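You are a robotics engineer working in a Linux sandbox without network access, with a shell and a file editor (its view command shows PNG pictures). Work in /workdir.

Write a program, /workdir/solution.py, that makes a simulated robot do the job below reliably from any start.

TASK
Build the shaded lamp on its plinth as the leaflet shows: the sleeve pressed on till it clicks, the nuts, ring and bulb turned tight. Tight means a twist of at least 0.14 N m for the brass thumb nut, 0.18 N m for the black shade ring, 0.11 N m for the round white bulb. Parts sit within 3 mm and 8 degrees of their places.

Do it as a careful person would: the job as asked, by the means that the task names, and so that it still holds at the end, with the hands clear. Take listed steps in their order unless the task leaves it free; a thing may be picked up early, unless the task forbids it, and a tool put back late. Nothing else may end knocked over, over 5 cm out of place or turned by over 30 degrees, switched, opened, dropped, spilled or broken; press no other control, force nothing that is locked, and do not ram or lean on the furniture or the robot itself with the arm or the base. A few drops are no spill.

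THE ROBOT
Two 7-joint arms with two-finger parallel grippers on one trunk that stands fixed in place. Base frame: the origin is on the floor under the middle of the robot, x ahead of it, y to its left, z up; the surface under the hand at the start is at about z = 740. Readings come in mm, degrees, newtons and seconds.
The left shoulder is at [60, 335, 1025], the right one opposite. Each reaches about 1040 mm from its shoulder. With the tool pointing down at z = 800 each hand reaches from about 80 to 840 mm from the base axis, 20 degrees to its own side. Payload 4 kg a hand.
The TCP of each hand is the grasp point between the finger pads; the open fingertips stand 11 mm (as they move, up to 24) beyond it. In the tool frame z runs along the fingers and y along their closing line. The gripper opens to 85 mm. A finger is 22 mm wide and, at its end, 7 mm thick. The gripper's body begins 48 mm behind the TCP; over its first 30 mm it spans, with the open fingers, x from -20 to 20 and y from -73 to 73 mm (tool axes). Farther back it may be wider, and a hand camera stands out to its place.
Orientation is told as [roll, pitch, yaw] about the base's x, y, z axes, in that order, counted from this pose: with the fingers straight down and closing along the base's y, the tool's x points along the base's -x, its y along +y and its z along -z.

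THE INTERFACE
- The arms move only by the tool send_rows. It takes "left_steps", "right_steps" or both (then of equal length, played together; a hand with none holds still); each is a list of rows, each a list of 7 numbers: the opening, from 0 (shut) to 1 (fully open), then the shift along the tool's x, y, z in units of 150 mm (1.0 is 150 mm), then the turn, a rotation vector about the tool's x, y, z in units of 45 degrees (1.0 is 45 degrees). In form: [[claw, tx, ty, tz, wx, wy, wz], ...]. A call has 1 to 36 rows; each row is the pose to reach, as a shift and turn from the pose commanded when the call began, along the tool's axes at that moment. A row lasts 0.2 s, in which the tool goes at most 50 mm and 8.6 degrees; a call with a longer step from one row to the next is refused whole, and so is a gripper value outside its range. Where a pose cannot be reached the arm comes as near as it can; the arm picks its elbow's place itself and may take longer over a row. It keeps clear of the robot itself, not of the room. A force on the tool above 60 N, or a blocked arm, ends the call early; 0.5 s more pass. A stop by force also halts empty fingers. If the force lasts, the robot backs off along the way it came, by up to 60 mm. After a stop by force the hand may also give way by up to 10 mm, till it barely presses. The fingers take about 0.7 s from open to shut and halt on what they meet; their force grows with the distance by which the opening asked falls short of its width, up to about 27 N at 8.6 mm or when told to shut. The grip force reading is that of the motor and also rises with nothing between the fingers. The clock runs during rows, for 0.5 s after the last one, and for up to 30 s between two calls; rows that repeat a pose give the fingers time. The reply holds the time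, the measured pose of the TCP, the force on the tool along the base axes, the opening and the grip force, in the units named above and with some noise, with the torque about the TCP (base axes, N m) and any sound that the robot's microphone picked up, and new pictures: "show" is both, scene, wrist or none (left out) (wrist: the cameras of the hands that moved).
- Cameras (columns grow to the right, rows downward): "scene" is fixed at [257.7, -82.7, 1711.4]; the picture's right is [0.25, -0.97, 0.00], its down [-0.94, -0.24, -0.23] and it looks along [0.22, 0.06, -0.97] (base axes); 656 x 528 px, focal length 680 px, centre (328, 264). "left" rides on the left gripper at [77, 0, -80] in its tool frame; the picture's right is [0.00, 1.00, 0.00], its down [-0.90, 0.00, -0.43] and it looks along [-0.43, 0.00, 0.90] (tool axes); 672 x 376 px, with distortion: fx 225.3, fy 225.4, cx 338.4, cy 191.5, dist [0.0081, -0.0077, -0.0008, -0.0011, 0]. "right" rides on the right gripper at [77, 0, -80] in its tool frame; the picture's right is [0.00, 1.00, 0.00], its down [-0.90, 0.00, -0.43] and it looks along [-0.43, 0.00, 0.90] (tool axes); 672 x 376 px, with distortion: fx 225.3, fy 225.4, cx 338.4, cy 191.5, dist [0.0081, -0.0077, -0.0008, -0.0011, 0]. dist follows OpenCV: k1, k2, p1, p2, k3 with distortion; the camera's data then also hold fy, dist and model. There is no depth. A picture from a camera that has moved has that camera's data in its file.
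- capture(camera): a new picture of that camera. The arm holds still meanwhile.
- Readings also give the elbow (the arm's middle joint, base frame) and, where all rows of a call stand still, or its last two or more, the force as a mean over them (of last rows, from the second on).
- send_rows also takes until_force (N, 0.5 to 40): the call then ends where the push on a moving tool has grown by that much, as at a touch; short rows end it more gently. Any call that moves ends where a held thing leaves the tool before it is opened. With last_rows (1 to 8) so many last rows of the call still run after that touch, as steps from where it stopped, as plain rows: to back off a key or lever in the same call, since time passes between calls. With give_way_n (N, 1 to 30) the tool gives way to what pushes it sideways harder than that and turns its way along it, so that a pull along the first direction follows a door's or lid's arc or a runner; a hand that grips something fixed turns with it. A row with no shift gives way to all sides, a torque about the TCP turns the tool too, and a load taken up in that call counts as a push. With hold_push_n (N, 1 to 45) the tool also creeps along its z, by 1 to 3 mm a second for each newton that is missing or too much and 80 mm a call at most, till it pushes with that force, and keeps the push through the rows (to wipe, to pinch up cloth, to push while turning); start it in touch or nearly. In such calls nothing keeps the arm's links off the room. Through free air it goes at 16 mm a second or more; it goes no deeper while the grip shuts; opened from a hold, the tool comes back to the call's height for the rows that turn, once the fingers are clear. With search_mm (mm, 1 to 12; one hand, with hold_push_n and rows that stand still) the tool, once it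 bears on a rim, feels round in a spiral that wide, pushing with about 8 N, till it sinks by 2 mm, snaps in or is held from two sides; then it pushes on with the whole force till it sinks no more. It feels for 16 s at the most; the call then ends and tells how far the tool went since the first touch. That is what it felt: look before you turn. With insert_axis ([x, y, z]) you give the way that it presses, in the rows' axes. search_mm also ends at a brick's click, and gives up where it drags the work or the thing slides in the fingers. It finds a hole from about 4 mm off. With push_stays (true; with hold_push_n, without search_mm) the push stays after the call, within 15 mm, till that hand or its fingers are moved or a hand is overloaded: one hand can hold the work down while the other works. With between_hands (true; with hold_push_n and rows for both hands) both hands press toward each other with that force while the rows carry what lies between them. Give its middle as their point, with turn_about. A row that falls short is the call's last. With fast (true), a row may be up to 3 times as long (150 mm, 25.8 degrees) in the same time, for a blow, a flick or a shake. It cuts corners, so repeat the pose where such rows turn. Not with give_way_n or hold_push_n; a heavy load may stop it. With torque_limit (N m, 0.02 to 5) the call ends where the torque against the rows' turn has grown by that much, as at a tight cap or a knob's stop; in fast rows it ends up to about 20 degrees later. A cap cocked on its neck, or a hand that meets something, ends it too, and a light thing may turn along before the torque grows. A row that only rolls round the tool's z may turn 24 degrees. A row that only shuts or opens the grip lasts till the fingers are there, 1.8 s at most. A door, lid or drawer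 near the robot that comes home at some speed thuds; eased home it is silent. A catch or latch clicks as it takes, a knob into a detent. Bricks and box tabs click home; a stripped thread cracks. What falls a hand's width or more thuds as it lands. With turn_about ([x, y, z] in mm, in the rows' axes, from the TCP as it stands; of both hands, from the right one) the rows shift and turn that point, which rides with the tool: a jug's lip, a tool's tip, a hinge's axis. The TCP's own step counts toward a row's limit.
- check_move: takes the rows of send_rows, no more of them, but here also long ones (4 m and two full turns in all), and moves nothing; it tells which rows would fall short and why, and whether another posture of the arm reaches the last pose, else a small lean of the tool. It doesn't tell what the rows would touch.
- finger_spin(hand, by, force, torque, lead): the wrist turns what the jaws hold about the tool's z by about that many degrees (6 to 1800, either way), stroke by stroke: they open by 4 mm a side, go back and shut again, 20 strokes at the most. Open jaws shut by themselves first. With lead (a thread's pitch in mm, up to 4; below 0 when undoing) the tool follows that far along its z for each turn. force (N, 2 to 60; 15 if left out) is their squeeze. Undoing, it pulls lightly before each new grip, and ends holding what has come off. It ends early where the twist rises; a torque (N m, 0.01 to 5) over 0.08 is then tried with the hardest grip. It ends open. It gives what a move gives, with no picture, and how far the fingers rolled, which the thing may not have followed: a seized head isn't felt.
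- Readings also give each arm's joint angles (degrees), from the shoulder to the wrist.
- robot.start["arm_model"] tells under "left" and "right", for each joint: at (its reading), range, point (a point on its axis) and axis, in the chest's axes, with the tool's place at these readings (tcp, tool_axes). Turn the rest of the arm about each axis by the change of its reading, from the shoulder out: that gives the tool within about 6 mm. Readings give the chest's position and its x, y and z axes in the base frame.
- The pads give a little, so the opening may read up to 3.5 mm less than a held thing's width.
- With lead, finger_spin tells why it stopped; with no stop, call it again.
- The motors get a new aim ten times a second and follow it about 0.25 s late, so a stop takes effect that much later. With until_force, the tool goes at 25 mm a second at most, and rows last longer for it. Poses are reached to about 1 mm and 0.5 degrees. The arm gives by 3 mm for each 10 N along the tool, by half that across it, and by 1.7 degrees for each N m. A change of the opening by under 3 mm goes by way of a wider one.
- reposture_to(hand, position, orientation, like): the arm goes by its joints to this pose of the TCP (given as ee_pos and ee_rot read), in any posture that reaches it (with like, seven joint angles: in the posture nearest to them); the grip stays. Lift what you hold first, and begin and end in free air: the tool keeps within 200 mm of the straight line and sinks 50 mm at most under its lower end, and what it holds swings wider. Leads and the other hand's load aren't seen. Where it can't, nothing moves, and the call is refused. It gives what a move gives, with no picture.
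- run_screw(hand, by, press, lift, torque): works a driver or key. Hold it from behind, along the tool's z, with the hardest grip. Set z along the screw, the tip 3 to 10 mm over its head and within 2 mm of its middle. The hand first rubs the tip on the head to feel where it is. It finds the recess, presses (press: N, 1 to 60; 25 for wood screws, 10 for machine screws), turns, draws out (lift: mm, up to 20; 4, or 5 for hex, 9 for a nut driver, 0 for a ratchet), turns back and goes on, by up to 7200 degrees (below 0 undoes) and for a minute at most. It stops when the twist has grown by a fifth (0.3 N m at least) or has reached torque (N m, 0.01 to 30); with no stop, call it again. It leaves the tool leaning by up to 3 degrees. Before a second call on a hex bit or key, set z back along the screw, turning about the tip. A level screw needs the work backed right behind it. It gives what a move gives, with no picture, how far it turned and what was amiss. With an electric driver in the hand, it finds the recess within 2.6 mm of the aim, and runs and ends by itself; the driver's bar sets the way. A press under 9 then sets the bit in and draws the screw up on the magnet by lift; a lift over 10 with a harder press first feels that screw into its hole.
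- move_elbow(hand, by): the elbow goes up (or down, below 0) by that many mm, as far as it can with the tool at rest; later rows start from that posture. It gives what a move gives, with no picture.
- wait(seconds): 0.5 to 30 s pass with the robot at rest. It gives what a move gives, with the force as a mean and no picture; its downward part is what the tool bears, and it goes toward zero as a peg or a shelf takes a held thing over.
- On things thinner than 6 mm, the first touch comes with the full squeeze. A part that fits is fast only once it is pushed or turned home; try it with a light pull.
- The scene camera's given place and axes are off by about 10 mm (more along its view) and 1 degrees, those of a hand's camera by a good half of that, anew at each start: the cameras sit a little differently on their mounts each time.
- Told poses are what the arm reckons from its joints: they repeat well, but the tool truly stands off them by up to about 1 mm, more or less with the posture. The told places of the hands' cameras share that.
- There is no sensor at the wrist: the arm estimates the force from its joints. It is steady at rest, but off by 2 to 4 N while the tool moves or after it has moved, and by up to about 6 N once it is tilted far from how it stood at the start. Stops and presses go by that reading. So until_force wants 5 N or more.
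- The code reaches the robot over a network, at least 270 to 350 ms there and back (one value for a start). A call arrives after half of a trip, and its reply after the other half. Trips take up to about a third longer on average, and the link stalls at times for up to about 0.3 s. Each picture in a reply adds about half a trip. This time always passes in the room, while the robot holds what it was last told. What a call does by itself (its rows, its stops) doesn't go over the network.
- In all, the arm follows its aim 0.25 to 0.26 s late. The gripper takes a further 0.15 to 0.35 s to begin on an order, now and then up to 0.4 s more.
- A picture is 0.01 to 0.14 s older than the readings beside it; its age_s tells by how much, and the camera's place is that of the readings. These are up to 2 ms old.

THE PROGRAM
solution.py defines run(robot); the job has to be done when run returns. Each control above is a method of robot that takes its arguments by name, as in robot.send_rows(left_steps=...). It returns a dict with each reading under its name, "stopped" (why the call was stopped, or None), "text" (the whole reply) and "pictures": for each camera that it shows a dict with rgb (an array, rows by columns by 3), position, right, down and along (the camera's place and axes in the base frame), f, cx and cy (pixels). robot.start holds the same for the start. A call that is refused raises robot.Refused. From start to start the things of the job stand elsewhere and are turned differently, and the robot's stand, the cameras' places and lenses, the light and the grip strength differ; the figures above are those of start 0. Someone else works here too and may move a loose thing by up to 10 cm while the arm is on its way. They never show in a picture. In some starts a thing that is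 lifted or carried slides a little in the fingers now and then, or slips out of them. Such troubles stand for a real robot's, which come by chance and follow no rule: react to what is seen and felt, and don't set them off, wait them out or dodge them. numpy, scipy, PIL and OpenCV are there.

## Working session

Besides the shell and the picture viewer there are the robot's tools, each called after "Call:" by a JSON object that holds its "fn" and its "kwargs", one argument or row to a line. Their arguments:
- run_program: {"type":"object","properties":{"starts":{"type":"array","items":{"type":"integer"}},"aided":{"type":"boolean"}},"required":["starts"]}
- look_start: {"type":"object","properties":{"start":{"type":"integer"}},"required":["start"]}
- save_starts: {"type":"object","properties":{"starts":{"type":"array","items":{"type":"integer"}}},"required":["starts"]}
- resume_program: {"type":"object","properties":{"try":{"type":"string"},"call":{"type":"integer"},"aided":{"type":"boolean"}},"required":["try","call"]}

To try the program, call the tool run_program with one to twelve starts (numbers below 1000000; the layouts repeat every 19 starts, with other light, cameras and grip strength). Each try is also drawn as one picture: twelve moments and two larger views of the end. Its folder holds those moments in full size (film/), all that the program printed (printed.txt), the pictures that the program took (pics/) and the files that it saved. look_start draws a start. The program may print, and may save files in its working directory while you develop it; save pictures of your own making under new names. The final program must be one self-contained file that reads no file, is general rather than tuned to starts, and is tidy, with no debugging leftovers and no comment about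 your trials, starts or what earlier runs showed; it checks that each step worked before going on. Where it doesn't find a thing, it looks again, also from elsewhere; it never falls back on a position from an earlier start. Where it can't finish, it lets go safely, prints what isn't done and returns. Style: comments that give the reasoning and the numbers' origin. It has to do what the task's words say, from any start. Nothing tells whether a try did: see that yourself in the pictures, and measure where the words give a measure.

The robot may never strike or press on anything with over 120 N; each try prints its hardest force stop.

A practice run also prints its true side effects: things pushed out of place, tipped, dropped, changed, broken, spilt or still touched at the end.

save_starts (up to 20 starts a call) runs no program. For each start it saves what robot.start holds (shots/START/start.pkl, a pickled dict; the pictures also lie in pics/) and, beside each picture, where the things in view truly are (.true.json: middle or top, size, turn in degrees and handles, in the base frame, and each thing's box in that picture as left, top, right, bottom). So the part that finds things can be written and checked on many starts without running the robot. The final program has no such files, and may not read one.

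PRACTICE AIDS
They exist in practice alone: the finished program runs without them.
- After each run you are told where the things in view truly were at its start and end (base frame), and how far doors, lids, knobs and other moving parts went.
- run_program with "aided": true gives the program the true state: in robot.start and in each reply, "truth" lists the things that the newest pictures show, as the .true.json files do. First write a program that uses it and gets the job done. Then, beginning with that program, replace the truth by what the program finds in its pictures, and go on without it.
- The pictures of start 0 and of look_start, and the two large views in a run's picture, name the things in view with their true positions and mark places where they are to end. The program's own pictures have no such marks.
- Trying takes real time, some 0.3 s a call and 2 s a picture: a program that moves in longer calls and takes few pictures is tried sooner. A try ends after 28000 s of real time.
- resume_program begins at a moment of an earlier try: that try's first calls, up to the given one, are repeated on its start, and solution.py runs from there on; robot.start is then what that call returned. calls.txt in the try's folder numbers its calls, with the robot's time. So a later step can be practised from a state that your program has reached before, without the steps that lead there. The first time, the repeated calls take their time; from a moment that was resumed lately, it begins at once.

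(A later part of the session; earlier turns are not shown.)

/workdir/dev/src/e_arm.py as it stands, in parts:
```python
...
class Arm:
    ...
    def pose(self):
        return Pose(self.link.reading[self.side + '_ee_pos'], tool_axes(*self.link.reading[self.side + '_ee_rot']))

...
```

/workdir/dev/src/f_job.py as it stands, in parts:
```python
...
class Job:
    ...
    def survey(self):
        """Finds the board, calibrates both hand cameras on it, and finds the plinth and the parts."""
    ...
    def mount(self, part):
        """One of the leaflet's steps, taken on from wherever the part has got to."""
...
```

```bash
        covers = [t for t in lamp if t not in (base, part)] + list(covers)
        pose, share, amount = fit(base.shape, base.pose, views, (1.5, 1.5, 1), (0.01, 0.01, 0.01 if base.shape.round else 0.7), 3, covers)
        if share > 0.2:
            moved = pose @ base.pose.inverse()
            for thing in lamp:
                thing.pose = moved @ thing.pose

    def see_held(self, view):
        """Measures how the part sits in the fingers. One picture can't tell near from far, but the
        pads fix it sideways and it can only have slid downward."""
        arm, part = self.arm, self.arm.held
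        expected, tries = arm.pose @ arm.in_hand, []
        shift, twist = ((3, 3, 3), (6, 6, 6)) if part.shape is SHADE else ((0.15, 0.7, 4), (0.5, 4, 0.3))
        for slid in (0, 4, 8):
            pose, share, _ = fit(part.shape, expected.shifted(-slid * UP), [view], shift, twist, 4, axes=arm.pose.R)
            tries.append((share - 0.01 * slid, pose))
        share, pose = max(tries, key=lambda t: t[0])
        if share > 0.25:
            if part.shape is not SHADE and angle(pose.axis, expected.axis) < 4:
                pose = fit(part.shape, Pose(pose(part.shape.middle) - expected.R @ part.shape.middle, expected.R),
                           [view], shift, (0.01,) * 3, 2, axes=arm.pose.R)[0]
            arm.in_hand = arm.pose.inverse() @ pose

    # ------------------------------------------------------------ planning

    def free_spots(self, part):
        """A few places on the mat with room round them, near the plinth, which both arms reach."""
        points = self.bench.board(sheet_of_points(np.arange(-135, 136, 5), np.arange(-280, 281, 5), BOARD.height))
        flat = abs(self.bench.relief(self.things(part), 0)(points)) < 0.5
        room = 5 * cv2.distanceTransform(np.uint8(flat), cv2.DIST_L2, 5) - part.shape.radius * (1 if part.shape.round else 0.6)
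        merit = np.minimum(room, 35) - 0.08 * np.linalg.norm(points - self.plinth.pose.p, axis=2)
        spots = []
        for _ in range(3):
            spots.append(points[np.unravel_index(merit.argmax(), merit.shape)])
            merit[np.linalg.norm(points - spots[-1], axis=2) < 50] = -1e3
        return spots

    def goals(self, part, final):
        """Where a part may be put next, as (cost, pose)."""
        spins = range(0, 360, 15 if final else 30) if part.shape.round else (0, 180)
        if final:
            return [(0, self.seat(part).spun(spin)) for spin in spins]
        # Let go within 15 degrees of upright, it settles so. One that is upside down can't be
        # turned over in one go; it is laid on its side first.
        tilts = [(0, 0), (15, 15)] + [(60, 90), (70, 100)] * (part.pose.tilt > 115) if part.shape.round else [(0, 0)]
        goals = []
        for (rank, spot), (cost, tilt), spin in itertools.product(enumerate(self.free_spots(part)), tilts, spins):
            for sign in (1, -1) if tilt else (1,):
                R = self.plinth.pose.spun(spin).R @ turn([0, 1, 0], sign * tilt)
                middle = spot - ((part.shape.rims - part.shape.middle) @ R[2]).min() * UP
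                goals.append((cost + 4 * rank, Pose(middle - R @ part.shape.middle, R)))
        return goals

    def options(self, part, final):
        """Plans to take the part to a goal, cheapest first."""
        tight, wide = (self.bench.relief(self.things(part), margin) for margin in (1.5, 7))
        width = part.grip[1]

        def weigh(arm, tool, opening):
            """The cost of having the open hand there, and how much higher it would have to be."""
            lean = angle(tool.axis, -UP)
            cost = arm.strain(tool) + 0.3 * lean if lean < 62 else math.inf
            if cost == math.inf:
                return cost, 0
            pads, body = hand_points(round(opening))
            pads = tool(np.vstack([pads, hand_points(round(width))[0], pads - 30 * UP]))
            body = tool(np.vstack([body, body - 30 * UP]) if lean > 10 else body)
            gap = min(tight(pads).min() - 1, wide(body).min() - 3)
            return cost + 15 * (wide(pads).min() < min(gap, 0)), max(-gap, 0)

        goals, options = self.goals(part, final), []
        starts = [part.pose.spun(spin) for spin in (range(0, 360, 15) if part.shape.round else (0, 180))]
        openings = [(0, 10)] if part.shape is SHADE else [(0, width + 18), (12, width + 8)]
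        for (own, grasp), arm in itertools.product(grasps(part, not final or part.shape is BULB), self.arms):
            if len(options) > 12 and own > options[12][0] - 10:
                break
            picks = []
            for start, (extra, opening) in itertools.product(starts, openings):
                cost, low = weigh(arm, start @ grasp, opening)
                if cost < math.inf and low < 2.5:
                    picks.append((cost + extra + 25 * low + 0.06 * arm.pose.gap(start @ grasp)[1], start, opening))
            picks = sorted(picks, key=lambda p: p[0])[:3]
            puts = []
            for extra, goal in goals if picks else ():
                cost, low = weigh(arm, goal @ grasp, width + 8)
                if cost < math.inf and low < (2.5 if final else 7) + (part.thread[1] if final and part.thread else 0):
                    turned = abs(arm.posture(goal @ grasp)[0] - arm.posture(picks[0][1] @ grasp)[0])
                    puts.append((cost + extra + 8 * low + 0.03 * turned, goal if final else goal.shifted(low * UP)))
            for (a, start, opening), (b, goal) in itertools.product(picks, sorted(puts, key=lambda p: p[0])[:2]):
                options.append((own + a + b + 10 * (arm is not self.arm), Plan(arm, grasp, opening, start, goal, final)))
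            options.sort(key=lambda o: o[0])
        return [plan for _, plan in options]

    def plan(self, part):
        """Straight onto the lamp if it can be; else onto the mat first. A tilted nut always goes
        by the mat, as it must sit true in the fingers."""
        for final in (False,) if part.shape is NUT and part.pose.tilt > 12 else (True, False):
            for plan in self.options(part, final)[:12]:
                arm, there = plan.arm, plan.start @ plan.grasp
                self.use(arm)
                stops = [arm.pose, there @ Pose(-55 * UP), there, there.shifted(40 * UP),
                         (plan.goal @ plan.grasp).shifted((part.entry + 20) * UP), plan.goal @ plan.grasp]
                if arm.reaches(sum((arm.route(a, b) for a, b in zip(stops, stops[1:])), [])):
                    return plan
        raise Trouble(f'neither hand can get at the {part.name}')

    # ------------------------------------------------------------ handling

    def pick_up(self, part):
        """Looks at the part from where the hand starts its approach, as it may have been moved."""
        if part.pose is None:
            self.find(part, [])
        for looks in range(5):
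            plan = self.plan(part)
            arm, there = plan.arm, plan.start @ plan.grasp
            ready = there @ Pose(-55 * UP)
            arm.grip(plan.opening)
            far, turned = arm.pose.gap(ready)
            if looks == 4 or (looks and far < 35 and turned < 25):
                break
            views = self.look(ready, part.pose(part.shape.middle))
            self.find(part, views)
            self.keep_track(views, part)
        if far > 35:
            self.travel(ready)
        arm.move(ready)
        near = there @ Pose(-(part.shape.height - part.grip[0] + part.grip[2] + 4) * UP)
        met = arm.feel(near, 9, 4)
        if not met:
            arm.settle(near)
            met = arm.feel(there, 9, 3)
        if met and arm.pose.gap(there)[0] > 3.5:
            arm.move(ready)
            raise Trouble(f'the fingers met something on the way to the {part.name}')
        if met:
            arm.move(arm.pose.shifted(UP))
        else:
            arm.settle(there)
        off = (arm.pose.inverse() @ there).p * [1, 0, 1]   # closing centres it along y
        arm.grip(0)
        if not max(part.grip[1] - 3.5, 1.2) < arm.width < part.grip[1] + 3:
            arm.grip(plan.opening)
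            arm.move(ready)
            raise Trouble(f'the fingers closed to {arm.width} mm on the {part.name}')
        arm.held, arm.in_hand = part, Pose(off) @ plan.grasp.inverse()
        return plan

    def let_go(self):
        """Opens a little and draws back along the fingers, which clears the shade's rim too."""
        arm, part = self.arm, self.arm.held
        part.pose, arm.held = arm.pose @ arm.in_hand, None
        arm.grip(part.grip[1] + 8)
        arm.move(arm.pose @ Pose(-35 * UP), 12)

    def set_down(self, goal):
        arm = self.arm
        self.travel((goal @ arm.in_hand.inverse()).shifted(20 * UP))
        before = arm.in_hand
        self.see_held(arm.view())
        slid = (arm.pose @ before).p[2] - (arm.pose @ arm.in_hand).p[2]
        arm.feel((goal @ before.inverse()).shifted((max(slid, 0) - 1) * UP))
        self.let_go()

    def put_on(self, part, spun):
        """Lowers the held part onto the lamp. If it stops on a rim, it is lifted, and tried again
        after a new look, a little to one side."""
        arm = self.arm
        # A nut is set on its stud. The ring and the bulb are let go 3 mm short of their thread:
        # as that takes hold it jerks them, which in a hard grip can pop the sleeve's catch.
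        short = 3 if part.shape in (RING, BULB) else 0
        level = (part.thread[1] if part.thread else 0) + short
        aside = [(0, 0)] + [(r * math.cos(a), r * math.sin(a)) for r, first in ((1.0, 0), (1.9, 0.8))
                            for a in first + np.arange(4) * math.pi / 2]

        def tool(height, x=0, y=0):
            return Pose(self.seat(part).p + [x, y, height], spun.R) @ arm.in_hand.inverse()

        for x, y in aside:
            views = self.look(tool(part.entry + 18), self.seat(part).p)
            self.see_held(views[-1])
            views[-1].block((arm.pose @ arm.in_hand)(part.shape.rims))
            self.find_lamp(part, views)
            if not part.shape.round:
                spun = min((self.seat(part).spun(s) for s in (0, 180)), key=lambda seat: seat.gap(spun)[1])
            arm.move(tool(part.entry + 5, x, y))
            arm.settle(tool(part.entry + 4, x, y))
            arm.feel(tool(level - (0 if short else 2.5), x, y), 6)
            left = (arm.pose @ arm.in_hand).p[2] - self.seat(part).p[2] - level
            if part.shape is SLEEVE and left < 5 and not self.link.clicked:
                arm.feel(tool(-7, x, y), 18, 1)
            if self.link.clicked if part.shape is SLEEVE else left < 3.5:
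                return self.let_go()
            arm.move(arm.pose.shifted((part.entry + 6 - level - left) * UP), 8)
        raise Trouble(f'the {part.name} does not go on')

    def over(self, part, height):
        """Chooses the arm and the upright pose of its tool over the part's seat."""
        poses = [(arm.strain(pose) + 0.05 * arm.pose.gap(pose)[1] + 15 * (arm is not self.arm), arm, pose)
                 for arm in self.arms for yaw in range(0, 360, 15)
                 for pose in [Pose(self.seat(part).p + height * UP, tool_axes(yaw=yaw))]]
        _, arm, pose = min(poses, key=lambda p: p[0])
        self.use(arm)
        return pose

    def inspect(self, part):
        """How far above its seat the part stands on the lamp; None if it is not there."""
        pose = self.over(part, part.shape.height + 55)
        self.arm.grip(max(self.arm.opening, 60))
        views = self.look(pose, self.seat(part).p)
        part.home = False
        self.find_lamp(part, views, [part])
        seat, lamp = self.seat(part), self.lamp()
        travel = part.thread[1] if part.thread else 3
        pose, share, _ = max((fit(part.shape, seat.shifted(height * UP), views, (1.5, 1.5, 3), (3, 3, 0.5), 3, lamp)
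                              for height in (0, travel / 2, travel)), key=lambda f: f[1])
        off = seat.inverse() @ pose
        if share < 0.25 or math.hypot(*off.p[:2]) > 3.5 or off.tilt > 10:
            self.find(part, views)
            return None
        part.pose = pose
        return off.p[2]

    def screw(self, part, left):
        """Runs the part down the thread that is left, and tightens it. The strokes use a light grip,
        which slips when the part bottoms, before any harm is done."""
        (pitch, _, torque), (height, width, beyond) = part.thread, part.grip
        hold = height - beyond + fingertip(width)
        pose = self.over(part, hold + left)
        arm = self.arm
        arm.grip(width + 8)
        self.travel(pose.shifted((part.shape.height - height + beyond + 16) * UP))
        if arm.feel(pose, 9, 3):
            arm.move(arm.pose.shifted(30 * UP))
            raise Trouble(f'the fingers met something on the way to the {part.name}')
        light = width - (3.2 if part.shape is NUT else 2.4)     # 3 N for each mm
        for _ in range(math.ceil(left / pitch * 360 / STROKE + 0.6)):
            arm.grip(width + 7)
            arm.roll(arm.posture()[0] - STROKE / 2)
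            arm.settle(Pose(pose.p, swing(arm.pose.axis, -UP) @ arm.pose.R))
            arm.grip(light)
            if arm.width < light + 0.5:
                raise Trouble(f'the {part.name} is not between the fingers')
            feed = min(pitch * STROKE / 360, max(left, 0))
            arm.roll(STROKE, feed + 0.5)
            left, pose = left - feed, pose.shifted(-feed * UP)
        arm.grip(width + 7)
        arm.roll(arm.posture()[0] - 60)
        arm.settle(Pose(pose.p, swing(arm.pose.axis, -UP) @ arm.pose.R))
        stopped = self.link('finger_spin', hand=arm.side, by=360, force=12, torque=torque, lead=pitch)['stopped'] or ''
        arm.opening = min(arm.width, 85)
        arm.grip(width + 8)
        arm.move(arm.pose.shifted(35 * UP))
        return 'rose to the torque' in stopped

    def mount(self, part):
        """One of the leaflet's steps, taken on from wherever the part has got to."""
        left = self.inspect(part) if part.placed else None
        if left is None:
            part.placed = False
            for _ in range(4):
                plan = self.pick_up(part)
                if plan.final:
                    break
                self.set_down(plan.goal)
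            else:
                raise Trouble(f'the {part.name} will not stand upright')
            self.put_on(part, plan.goal)
            part.placed = True
            left = self.inspect(part)
        if left is not None and part.thread:
            tight = self.screw(part, left)
            left = self.inspect(part)
            if not tight:
                raise Trouble(f'the {part.name} is not yet tight')
        if left is None or left > 2:
            part.placed = left is not None and part.thread is not None
            raise Trouble(f'the {part.name} is not on its seat')
        part.home = True

    def recover(self):
        """Leaves the hand empty and clear, with what it held standing on the mat."""
        arm, part = self.arm, self.arm.held
        if part and arm.width < max(part.grip[1] - 6, 1):
            part.pose, arm.held = arm.pose @ arm.in_hand, None      # it slipped out near here
        if arm.held:
            spot = self.free_spots(part)[0]
            now = arm.pose @ arm.in_hand
            self.set_down(Pose(spot - (part.shape.rims @ now.R[2]).min() * UP, now.R))
        arm.move(arm.pose.shifted(max(10, 25 - self.headroom()(arm.pose)) * UP))

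    def build(self):
        self.survey()
        for part in self.parts:
            for tries_left in range(7, -1, -1):
                try:
                    self.mount(part)
                    break
                except Trouble as trouble:
                    if not tries_left:
                        raise
                    print(f'Trying the {part.name} again: {trouble}')
                    self.recover()
            print(f'The {part.name} is on.')
        self.use(None)


def run(robot):
    job = Job(robot)
    try:
        job.build()
        print('The lamp is built.')
    except Trouble as trouble:
        print(f'Stopped: {trouble}. Not done:', ', '.join(part.name for part in job.parts if not part.home))
E
python - <<'E'
s=open('/workdir/dev/src/a_geo.py').read()
s=s.replace("import math\n","import itertools\nimport math\nimport re\n",1)
open('/workdir/dev/src/a_geo.py','w').write(s)
s=open('/workdir/dev/src/b_shapes.py').read()
s=s.replace("STUD = 45 ","TABLE = 740         # as the task states it\nSTROKE = 305        # degrees of one turning stroke, out of the last joint's 350\nSTUD = 45 ")
s=s.replace("    home: bool = False\n","    placed: bool = False    # it has been put on the lamp\n    home: bool = False      # and was seen to be on its seat\n")
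open('/workdir/dev/src/b_shapes.py','w').write(s)
E
cat > dev/hooks.py <<'E'


# ======== development hooks
import builtins, time, os, traceback, pickle, resource
_log = open('log.txt', 'w'); _T0 = time.time(); _J = [None]
def L(*a): builtins.print('%4.0f/%4.0f' % (_J[0].link.reading['time'] if _J[0] else 0, time.time() - _T0), *a, file=_log, flush=True)
def print(*a): L('##', *a); builtins.print(*[str(x)[:110] for x in a])
def r1(x): return np.round(x, 1).tolist()
_KEY = {'plinth': 'lamp plinth', 'holder': 'porcelain', 'thumb nut': 'thumb nut', 'insert': 'contact insert', 'sleeve': 'sleeve', 'shade': 'enamel', 'shade ring': 'shade ring', 'bulb': 'white bulb'}
_TR = {}
def vs(part, pose):
    if pose is None: return 'NONE'
    c = pose(part.shape.height / 2 * UP); s = f'{r1(c)} tilt {pose.tilt:.0f}'
    T = [t for t in _TR.get('now', []) if _KEY[part.name] in t['name']]
    if T:
        t = min(T, key=lambda t: np.linalg.norm(c - t['centre'])); s += f" | err {r1(c - t['centre'])} true tilt {t['tilt']}"
    return s
_call = Link.__call__; _N = [0]
def call(self, control, **kw):
    try: r = _call(self, control, **kw)
    except Trouble as t: L('  REFUSED', t); raise
    _N[0] += 1
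    if r.get('truth'): _TR['now'] = r['truth']
    side = kw.get('hand') or kw.get('camera') or ('left' if 'left_steps' in kw else 'right')
    ex = [x[:170] for x in r['text'].split('\n') if not x.startswith(('left_', 'right_', 'time', 'chest', 'left joints', 'right joints', 'every row', 'stopped'))]
    if control == 'check_move':
        if ex: L('   check', ex)
    elif control == 'capture': L('   pic', side)
    else:
        g = self.reading; rows = kw.get(side + '_steps', [])
        L(f'   {_N[0]} {side[0].upper()} {control if control != "send_rows" else len(rows)}', 'f%d' % kw['until_force'] if 'until_force' in kw else '', g[side + '_ee_pos'], g[side + '_ee_rot'], 'F', g[side + '_ft_force'], 'Tz', g[side + '_torque'][2], 'w', g[side + '_grip_width'], g[side + '_finger_force'], 'j7', g[side + '_joint angles'][-1], (r['stopped'] or '').split(';')[0][-60:], ex or '')
    return r
Link.__call__ = call
_fit = fit; _F = [None]
def fit(shape, pose, views, *a, **k):
    r = _fit(shape, pose, views, *a, **k); _F[0] = r; _F.append(r); del _F[1:-6]; return r
_locate = locate
def locate(part, views, bench, others, places):
    t = time.time(); p = _locate(part, views, bench, others, places)
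    L('  locate', part.name, places.shape[:2], vs(part, p), 'share %.2f' % (_F[0][1] if p else 0), '%.1fs' % (time.time() - t)); return p
def hook(name, before=None, after=None):
    f = getattr(Job, name)
    def g(self, *a, **k):
        L(' >', name, *[x.name for x in a if isinstance(x, Part)])
        s = before(self, *a) if before else None
        try: r = f(self, *a, **k)
        except Trouble as t: L(' !', name, t); raise
        if after: L(' <', name, after(self, r, s, *a))
        return r
    setattr(Job, name, g)
hook('survey', after=lambda j, r, s: f'board {r1(j.bench.board.p)} foot {j.bench.foot.round(2)} mounts {[r1(a.mount) for a in j.arms]} plinth {r1(j.plinth.pose.p)} rss {resource.getrusage(0).ru_maxrss // 1024}MB cpus {os.cpu_count()} host {os.uname()[1]}')
hook('plan', after=lambda j, p, s, part: f'{p.arm.side} final {p.final} lean {angle(p.grasp.axis, -UP):.0f} grasp {r1(p.grasp.p)} open {p.opening:.0f} picktilt {angle((p.start @ p.grasp).axis, -UP):.0f} posture {r1(p.arm.posture(p.start @ p.grasp))} -> {r1(p.goal.p)} tilt {p.goal.tilt:.0f} posture {r1(p.arm.posture(p.goal @ p.grasp))}')
hook('find_lamp', before=lambda j, part, *a: j.base_of(part).pose, after=lambda j, r, s, part, *a: f'{j.base_of(part).name} moved {r1(j.base_of(part).pose.p - s.p)} {s.gap(j.base_of(part).pose)[1]:.2f}deg share {_F[0][1]:.2f} n {_F[0][2]:.0f} ' + vs(j.base_of(part), j.base_of(part).pose))
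hook('see_held', before=lambda j, v: j.arm.in_hand, after=lambda j, r, s, v: f'moved {r1(j.arm.in_hand(j.arm.held.shape.middle) - s(j.arm.held.shape.middle))} {angle(s.axis, j.arm.in_hand.axis):.1f}deg shares {[round(f[1], 2) for f in _F[-4:]]} ' + vs(j.arm.held, j.arm.pose @ j.arm.in_hand))
hook('inspect', after=lambda j, r, s, part: f'left {r} shares {[round(f[1], 2) for f in _F[-3:]]} ' + vs(part, part.pose))
hook('screw', after=lambda j, r, s, *a: r)
for _n in ('pick_up', 'put_on', 'set_down', 'recover', 'look_round'): hook(_n)
_init = Job.__init__
def init(self, robot): _init(self, robot); _J[0] = self
Job.__init__ = init
_run = run
def run(robot):
    try: _run(robot)
    except Exception: L(traceback.format_exc()); builtins.print(traceback.format_exc()[-600:])
E
cat > dev/mk.sh <<'E'
#!/bin/bash
# mk.sh [extra files]: solution.py = sources + extras
cd /workdir; cat dev/src/*.py "$@" > solution.py; python -c "import ast;ast.parse(open('solution.py').read())" && wc -l solution.py
E
chmod +x dev/mk.sh; dev/mk.sh dev/hooks.py; python -m pyflakes solution.py 2>&1 | head
```

```text
1458 solution.py
python3.13: No module named pyflakes
```

```bash
cd /workdir && cat > dev/x_first.py <<'E'

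def build(self):
    self.survey()
    pickle.dump(dict(board=(self.bench.board.p,self.bench.board.R),foot=self.bench.foot,things=[(t.name,None if t.pose is None else (t.pose.p,t.pose.R)) for t in [self.plinth]+self.parts],mounts=[a.mount for a in self.arms],mats=[a.mat for a in self.arms],reading={k:v for k,v in self.link.reading.items() if k!='pictures'}),open('survey.pkl','wb'))
    self.mount(self.parts[0])
Job.build=build
E
dev/mk.sh dev/hooks.py dev/x_first.py
```

```text
1464 solution.py
```

Call:
{"fn": "run_program", "kwargs": {
  "starts": [114,116,125],
  "aided": true
}}

```text
start 114: the program ran to its end; ended at 6 s after 4 calls; force stops 0; side effects: none; picture: runs/014_start114/film.png
truly, at the start (base frame, mm): porcelain lamp holder middle [600.0, 183.0, 759.0], turned -74.0 degrees; contact insert middle [500.0, 200.0, 761.0], turned -132.0 degrees; enamel lamp shade middle [581.0, -222.0, 763.0], turned -104.0 degrees; brass thumb nut middle [374.0, 177.0, 746.0], turned 19.0 degrees; brass thumb nut middle [477.0, -153.0, 758.0], turned -45.0 degrees; black holder sleeve middle [431.0, 95.0, 772.0], turned -157.0 degrees; black shade ring middle [440.0, -29.0, 758.0], turned 110.0 degrees; round white bulb middle [462.0, -290.0, 791.0], turned -141.0 degrees; orange pin keeper middle [535.0, -363.0, 758.0], turned -90.0 degrees; flat mains blade middle [545.0, -421.0, 766.0], turned -90.0 degrees; green circuit board middle [465.0, -425.0, 766.0], turned -90.0 degrees; lamp plinth middle [575.0, -40.0, 769.0], turned -90.0 degrees; shaded lamp work board middle [525.0, -40.0, 757.0], turned -90.0 degrees; flat mains blade middle [545.0, -459.0, 766.0], turned -90.0 degrees; shaded lamp leaflet middle [781.0, -57.0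, 873.0], turned -87.0 degrees; night light back shell middle [541.0, -555.0, 783.0], turned -90.0 degrees
truly, at the end (base frame, mm): porcelain lamp holder middle [600.0, 183.0, 759.0], turned -74.0 degrees; contact insert middle [500.0, 200.0, 761.0], turned -132.0 degrees; enamel lamp shade middle [581.0, -222.0, 763.0], turned -104.0 degrees; brass thumb nut middle [374.0, 177.0, 746.0], turned 19.0 degrees; brass thumb nut middle [477.0, -153.0, 758.0], turned -45.0 degrees; black holder sleeve middle [431.0, 95.0, 772.0], turned -157.0 degrees; black shade ring middle [440.0, -29.0, 758.0], turned 110.0 degrees; round white bulb middle [462.0, -290.0, 791.0], turned -141.0 degrees; orange pin keeper middle [535.0, -363.0, 758.0], turned -90.0 degrees; green circuit board middle [465.0, -425.0, 766.0], turned -90.0 degrees; flat mains blade middle [545.0, -421.0, 766.0], turned -90.0 degrees; flat mains blade middle [545.0, -459.0, 766.0], turned -90.0 degrees; shaded lamp work board middle [525.0, -40.0, 757.0], turned -90.0 degrees; lamp plinth middle [575.0, -40.0, 769.0], turned -90.0 degrees; night light back shell middle [541.0, -555.0, 783.0], turned -90.0 degrees; night light work board middle [500.0, -555.0, 759.0], turned -90.0 degrees
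             ~~~~~~~~~~~~~~~^^^^^^^^^^^^
  File "solution.py", line 1440, in g
    try: r = f(self, *a, **k)
             ~^^^^^^^^^^^^^^^
  File "solution.py", line 969, in look_round
    self.use(arm)
    ~~~~~~~~^^^^^
  File "solution.py", line 924, in use
    self.travel(other.rest)
    ~~~~~~~~~~~^^^^^^^^^^^^
  File "solution.py", line 943, in travel
    arm.follow((arm.route(start, a, step) + [a]) * up + arm.route(a, b, step) + ([b] + arm.route(b, goal, step)) * down)
               ~~~~~~~~~~~~~~~~~~~~~~~~~~~~~~~~~~^~~~
TypeError: can't multiply sequence by non-int of type 'numpy.bool'

start 116: the program ran to its end; ended at 19 s after 4 calls; force stops 0; side effects: none; picture: runs/014_start116/film.png
truly, at the start (base frame, mm): porcelain lamp holder middle [250.0, -93.0, 758.0], turned -111.0 degrees; contact insert middle [334.0, 138.0, 761.0], turned -99.0 degrees; enamel lamp shade middle [425.0, -285.0, 763.0], turned -90.0 degrees; brass thumb nut middle [332.0, -43.0, 758.0], turned 118.0 degrees; brass thumb nut middle [439.0, 87.0, 758.0], turned -35.0 degrees; black holder sleeve middle [300.0, 55.0, 772.0], turned -100.0 degrees; black shade ring middle [285.0, -208.0, 758.0], turned 57.0 degrees; round white bulb middle [307.0, -305.0, 791.0], turned -90.0 degrees; night light leaflet middle [604.0, -605.0, 873.0], turned -90.0 degrees; flat mains blade middle [395.0, -509.0, 766.0], turned -90.0 degrees; night light back shell middle [391.0, -605.0, 783.0], turned -90.0 degrees; flat mains blade middle [395.0, -471.0, 766.0], turned -90.0 degrees; orange pin keeper middle [385.0, -413.0, 758.0], turned -90.0 degrees; night light work board middle [350.0, -605.0, 759.0], turned -90.0 degrees; shaded lamp leaflet middle [658.0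, -61.0, 873.0], turned -90.0 degrees; panda eye middle [328.0, -685.0, 761.0], turned -90.0 degrees
truly, at the end (base frame, mm): porcelain lamp holder middle [250.0, -93.0, 758.0], turned -111.0 degrees; contact insert middle [334.0, 138.0, 761.0], turned -99.0 degrees; enamel lamp shade middle [425.0, -285.0, 763.0], turned -90.0 degrees; brass thumb nut middle [332.0, -43.0, 758.0], turned 118.0 degrees; brass thumb nut middle [439.0, 87.0, 758.0], turned -35.0 degrees; black holder sleeve middle [300.0, 55.0, 772.0], turned -100.0 degrees; black shade ring middle [285.0, -208.0, 758.0], turned 57.0 degrees; round white bulb middle [307.0, -305.0, 791.0], turned -90.0 degrees; orange pin keeper middle [385.0, -413.0, 758.0], turned -90.0 degrees; lamp plinth middle [425.0, -90.0, 769.0], turned -90.0 degrees; shaded lamp work board middle [375.0, -90.0, 757.0], turned -90.0 degrees; flat mains blade middle [395.0, -471.0, 766.0], turned -90.0 degrees; green circuit board middle [315.0, -475.0, 766.0], turned -90.0 degrees; flat mains blade middle [395.0, -509.0, 766.0], turned -90.0 degrees; shaded lamp leaflet middle [658.0, -61.0, 873.0], turned -90.0 degrees; night light back shell middle [391.0, -605.0, 783.0], turned -90.0 degrees
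             ~~~~~~~~~~~~~~~^^^^^^^^^^^^
  File "solution.py", line 1440, in g
    try: r = f(self, *a, **k)
             ~^^^^^^^^^^^^^^^
  File "solution.py", line 969, in look_round
    self.use(arm)
    ~~~~~~~~^^^^^
  File "solution.py", line 924, in use
    self.travel(other.rest)
    ~~~~~~~~~~~^^^^^^^^^^^^
  File "solution.py", line 943, in travel
    arm.follow((arm.route(start, a, step) + [a]) * up + arm.route(a, b, step) + ([b] + arm.route(b, goal, step)) * down)
               ~~~~~~~~~~~~~~~~~~~~~~~~~~~~~~~~~~^~~~
TypeError: can't multiply sequence by non-int of type 'numpy.bool'

start 125: the program ran to its end; ended at 20 s after 4 calls; force stops 0; side effects: none; picture: runs/014_start125/film.png
truly, at the start (base frame, mm): porcelain lamp holder middle [459.0, 360.0, 759.0], turned -173.0 degrees; contact insert middle [482.0, 284.0, 761.0], turned -123.0 degrees; enamel lamp shade middle [425.0, -85.0, 763.0], turned -90.0 degrees; brass thumb nut middle [369.0, 387.0, 750.0], turned 67.0 degrees; brass thumb nut middle [299.0, 255.0, 758.0], turned -122.0 degrees; black holder sleeve middle [296.0, 168.0, 772.0], turned 96.0 degrees; black shade ring middle [249.0, 46.0, 758.0], turned 113.0 degrees; round white bulb middle [294.0, -63.0, 791.0], turned 6.0 degrees; lamp plinth middle [425.0, 110.0, 769.0], turned -90.0 degrees; shaded lamp work board middle [375.0, 110.0, 757.0], turned -90.0 degrees; shaded lamp leaflet middle [625.0, 77.0, 873.0], turned -92.0 degrees; orange pin keeper middle [385.0, -213.0, 758.0], turned -90.0 degrees; flat mains blade middle [395.0, -271.0, 766.0], turned -90.0 degrees; green circuit board middle [315.0, -275.0, 766.0], turned -90.0 degrees; flat mains blade middle [395.0, -309.0, 766.0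], turned -90.0 degrees; door middle [822.0, 850.0, 999.0], turned to 0.0 degrees (shut 0.0, open 100.0)
truly, at the end (base frame, mm): porcelain lamp holder middle [459.0, 360.0, 759.0], turned -173.0 degrees; contact insert middle [482.0, 284.0, 761.0], turned -123.0 degrees; enamel lamp shade middle [425.0, -85.0, 763.0], turned -90.0 degrees; brass thumb nut middle [369.0, 387.0, 750.0], turned 67.0 degrees; brass thumb nut middle [299.0, 255.0, 758.0], turned -122.0 degrees; black holder sleeve middle [296.0, 168.0, 772.0], turned 96.0 degrees; black shade ring middle [249.0, 46.0, 758.0], turned 113.0 degrees; round white bulb middle [294.0, -63.0, 791.0], turned 6.0 degrees; flat mains blade middle [395.0, -271.0, 766.0], turned -90.0 degrees; flat mains blade middle [395.0, -309.0, 766.0], turned -90.0 degrees; orange pin keeper middle [385.0, -213.0, 758.0], turned -90.0 degrees; green circuit board middle [315.0, -275.0, 766.0], turned -90.0 degrees; night light back shell middle [391.0, -405.0, 783.0], turned -90.0 degrees; lamp plinth middle [425.0, 110.0, 769.0], turned -90.0 degrees; night light leaflet middle [604.0, -405.0, 873.0], turned -90.0 degrees; night light work board middle [350.0, -405.0, 759.0], turned -90.0 degrees
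truly, parts that move: door turns from 0 (shut) to 100 (open) degrees: 0 at the start, 0 to 0 on the way, 0 at the end
             ~~~~~~~~~~~~~~~^^^^^^^^^^^^
  File "solution.py", line 1440, in g
    try: r = f(self, *a, **k)
             ~^^^^^^^^^^^^^^^
  File "solution.py", line 969, in look_round
    self.use(arm)
    ~~~~~~~~^^^^^
  File "solution.py", line 924, in use
    self.travel(other.rest)
    ~~~~~~~~~~~^^^^^^^^^^^^
  File "solution.py", line 943, in travel
    arm.follow((arm.route(start, a, step) + [a]) * up + arm.route(a, b, step) + ([b] + arm.route(b, goal, step)) * down)
               ~~~~~~~~~~~~~~~~~~~~~~~~~~~~~~~~~~^~~~
TypeError: can't multiply sequence by non-int of type 'numpy.bool'
```

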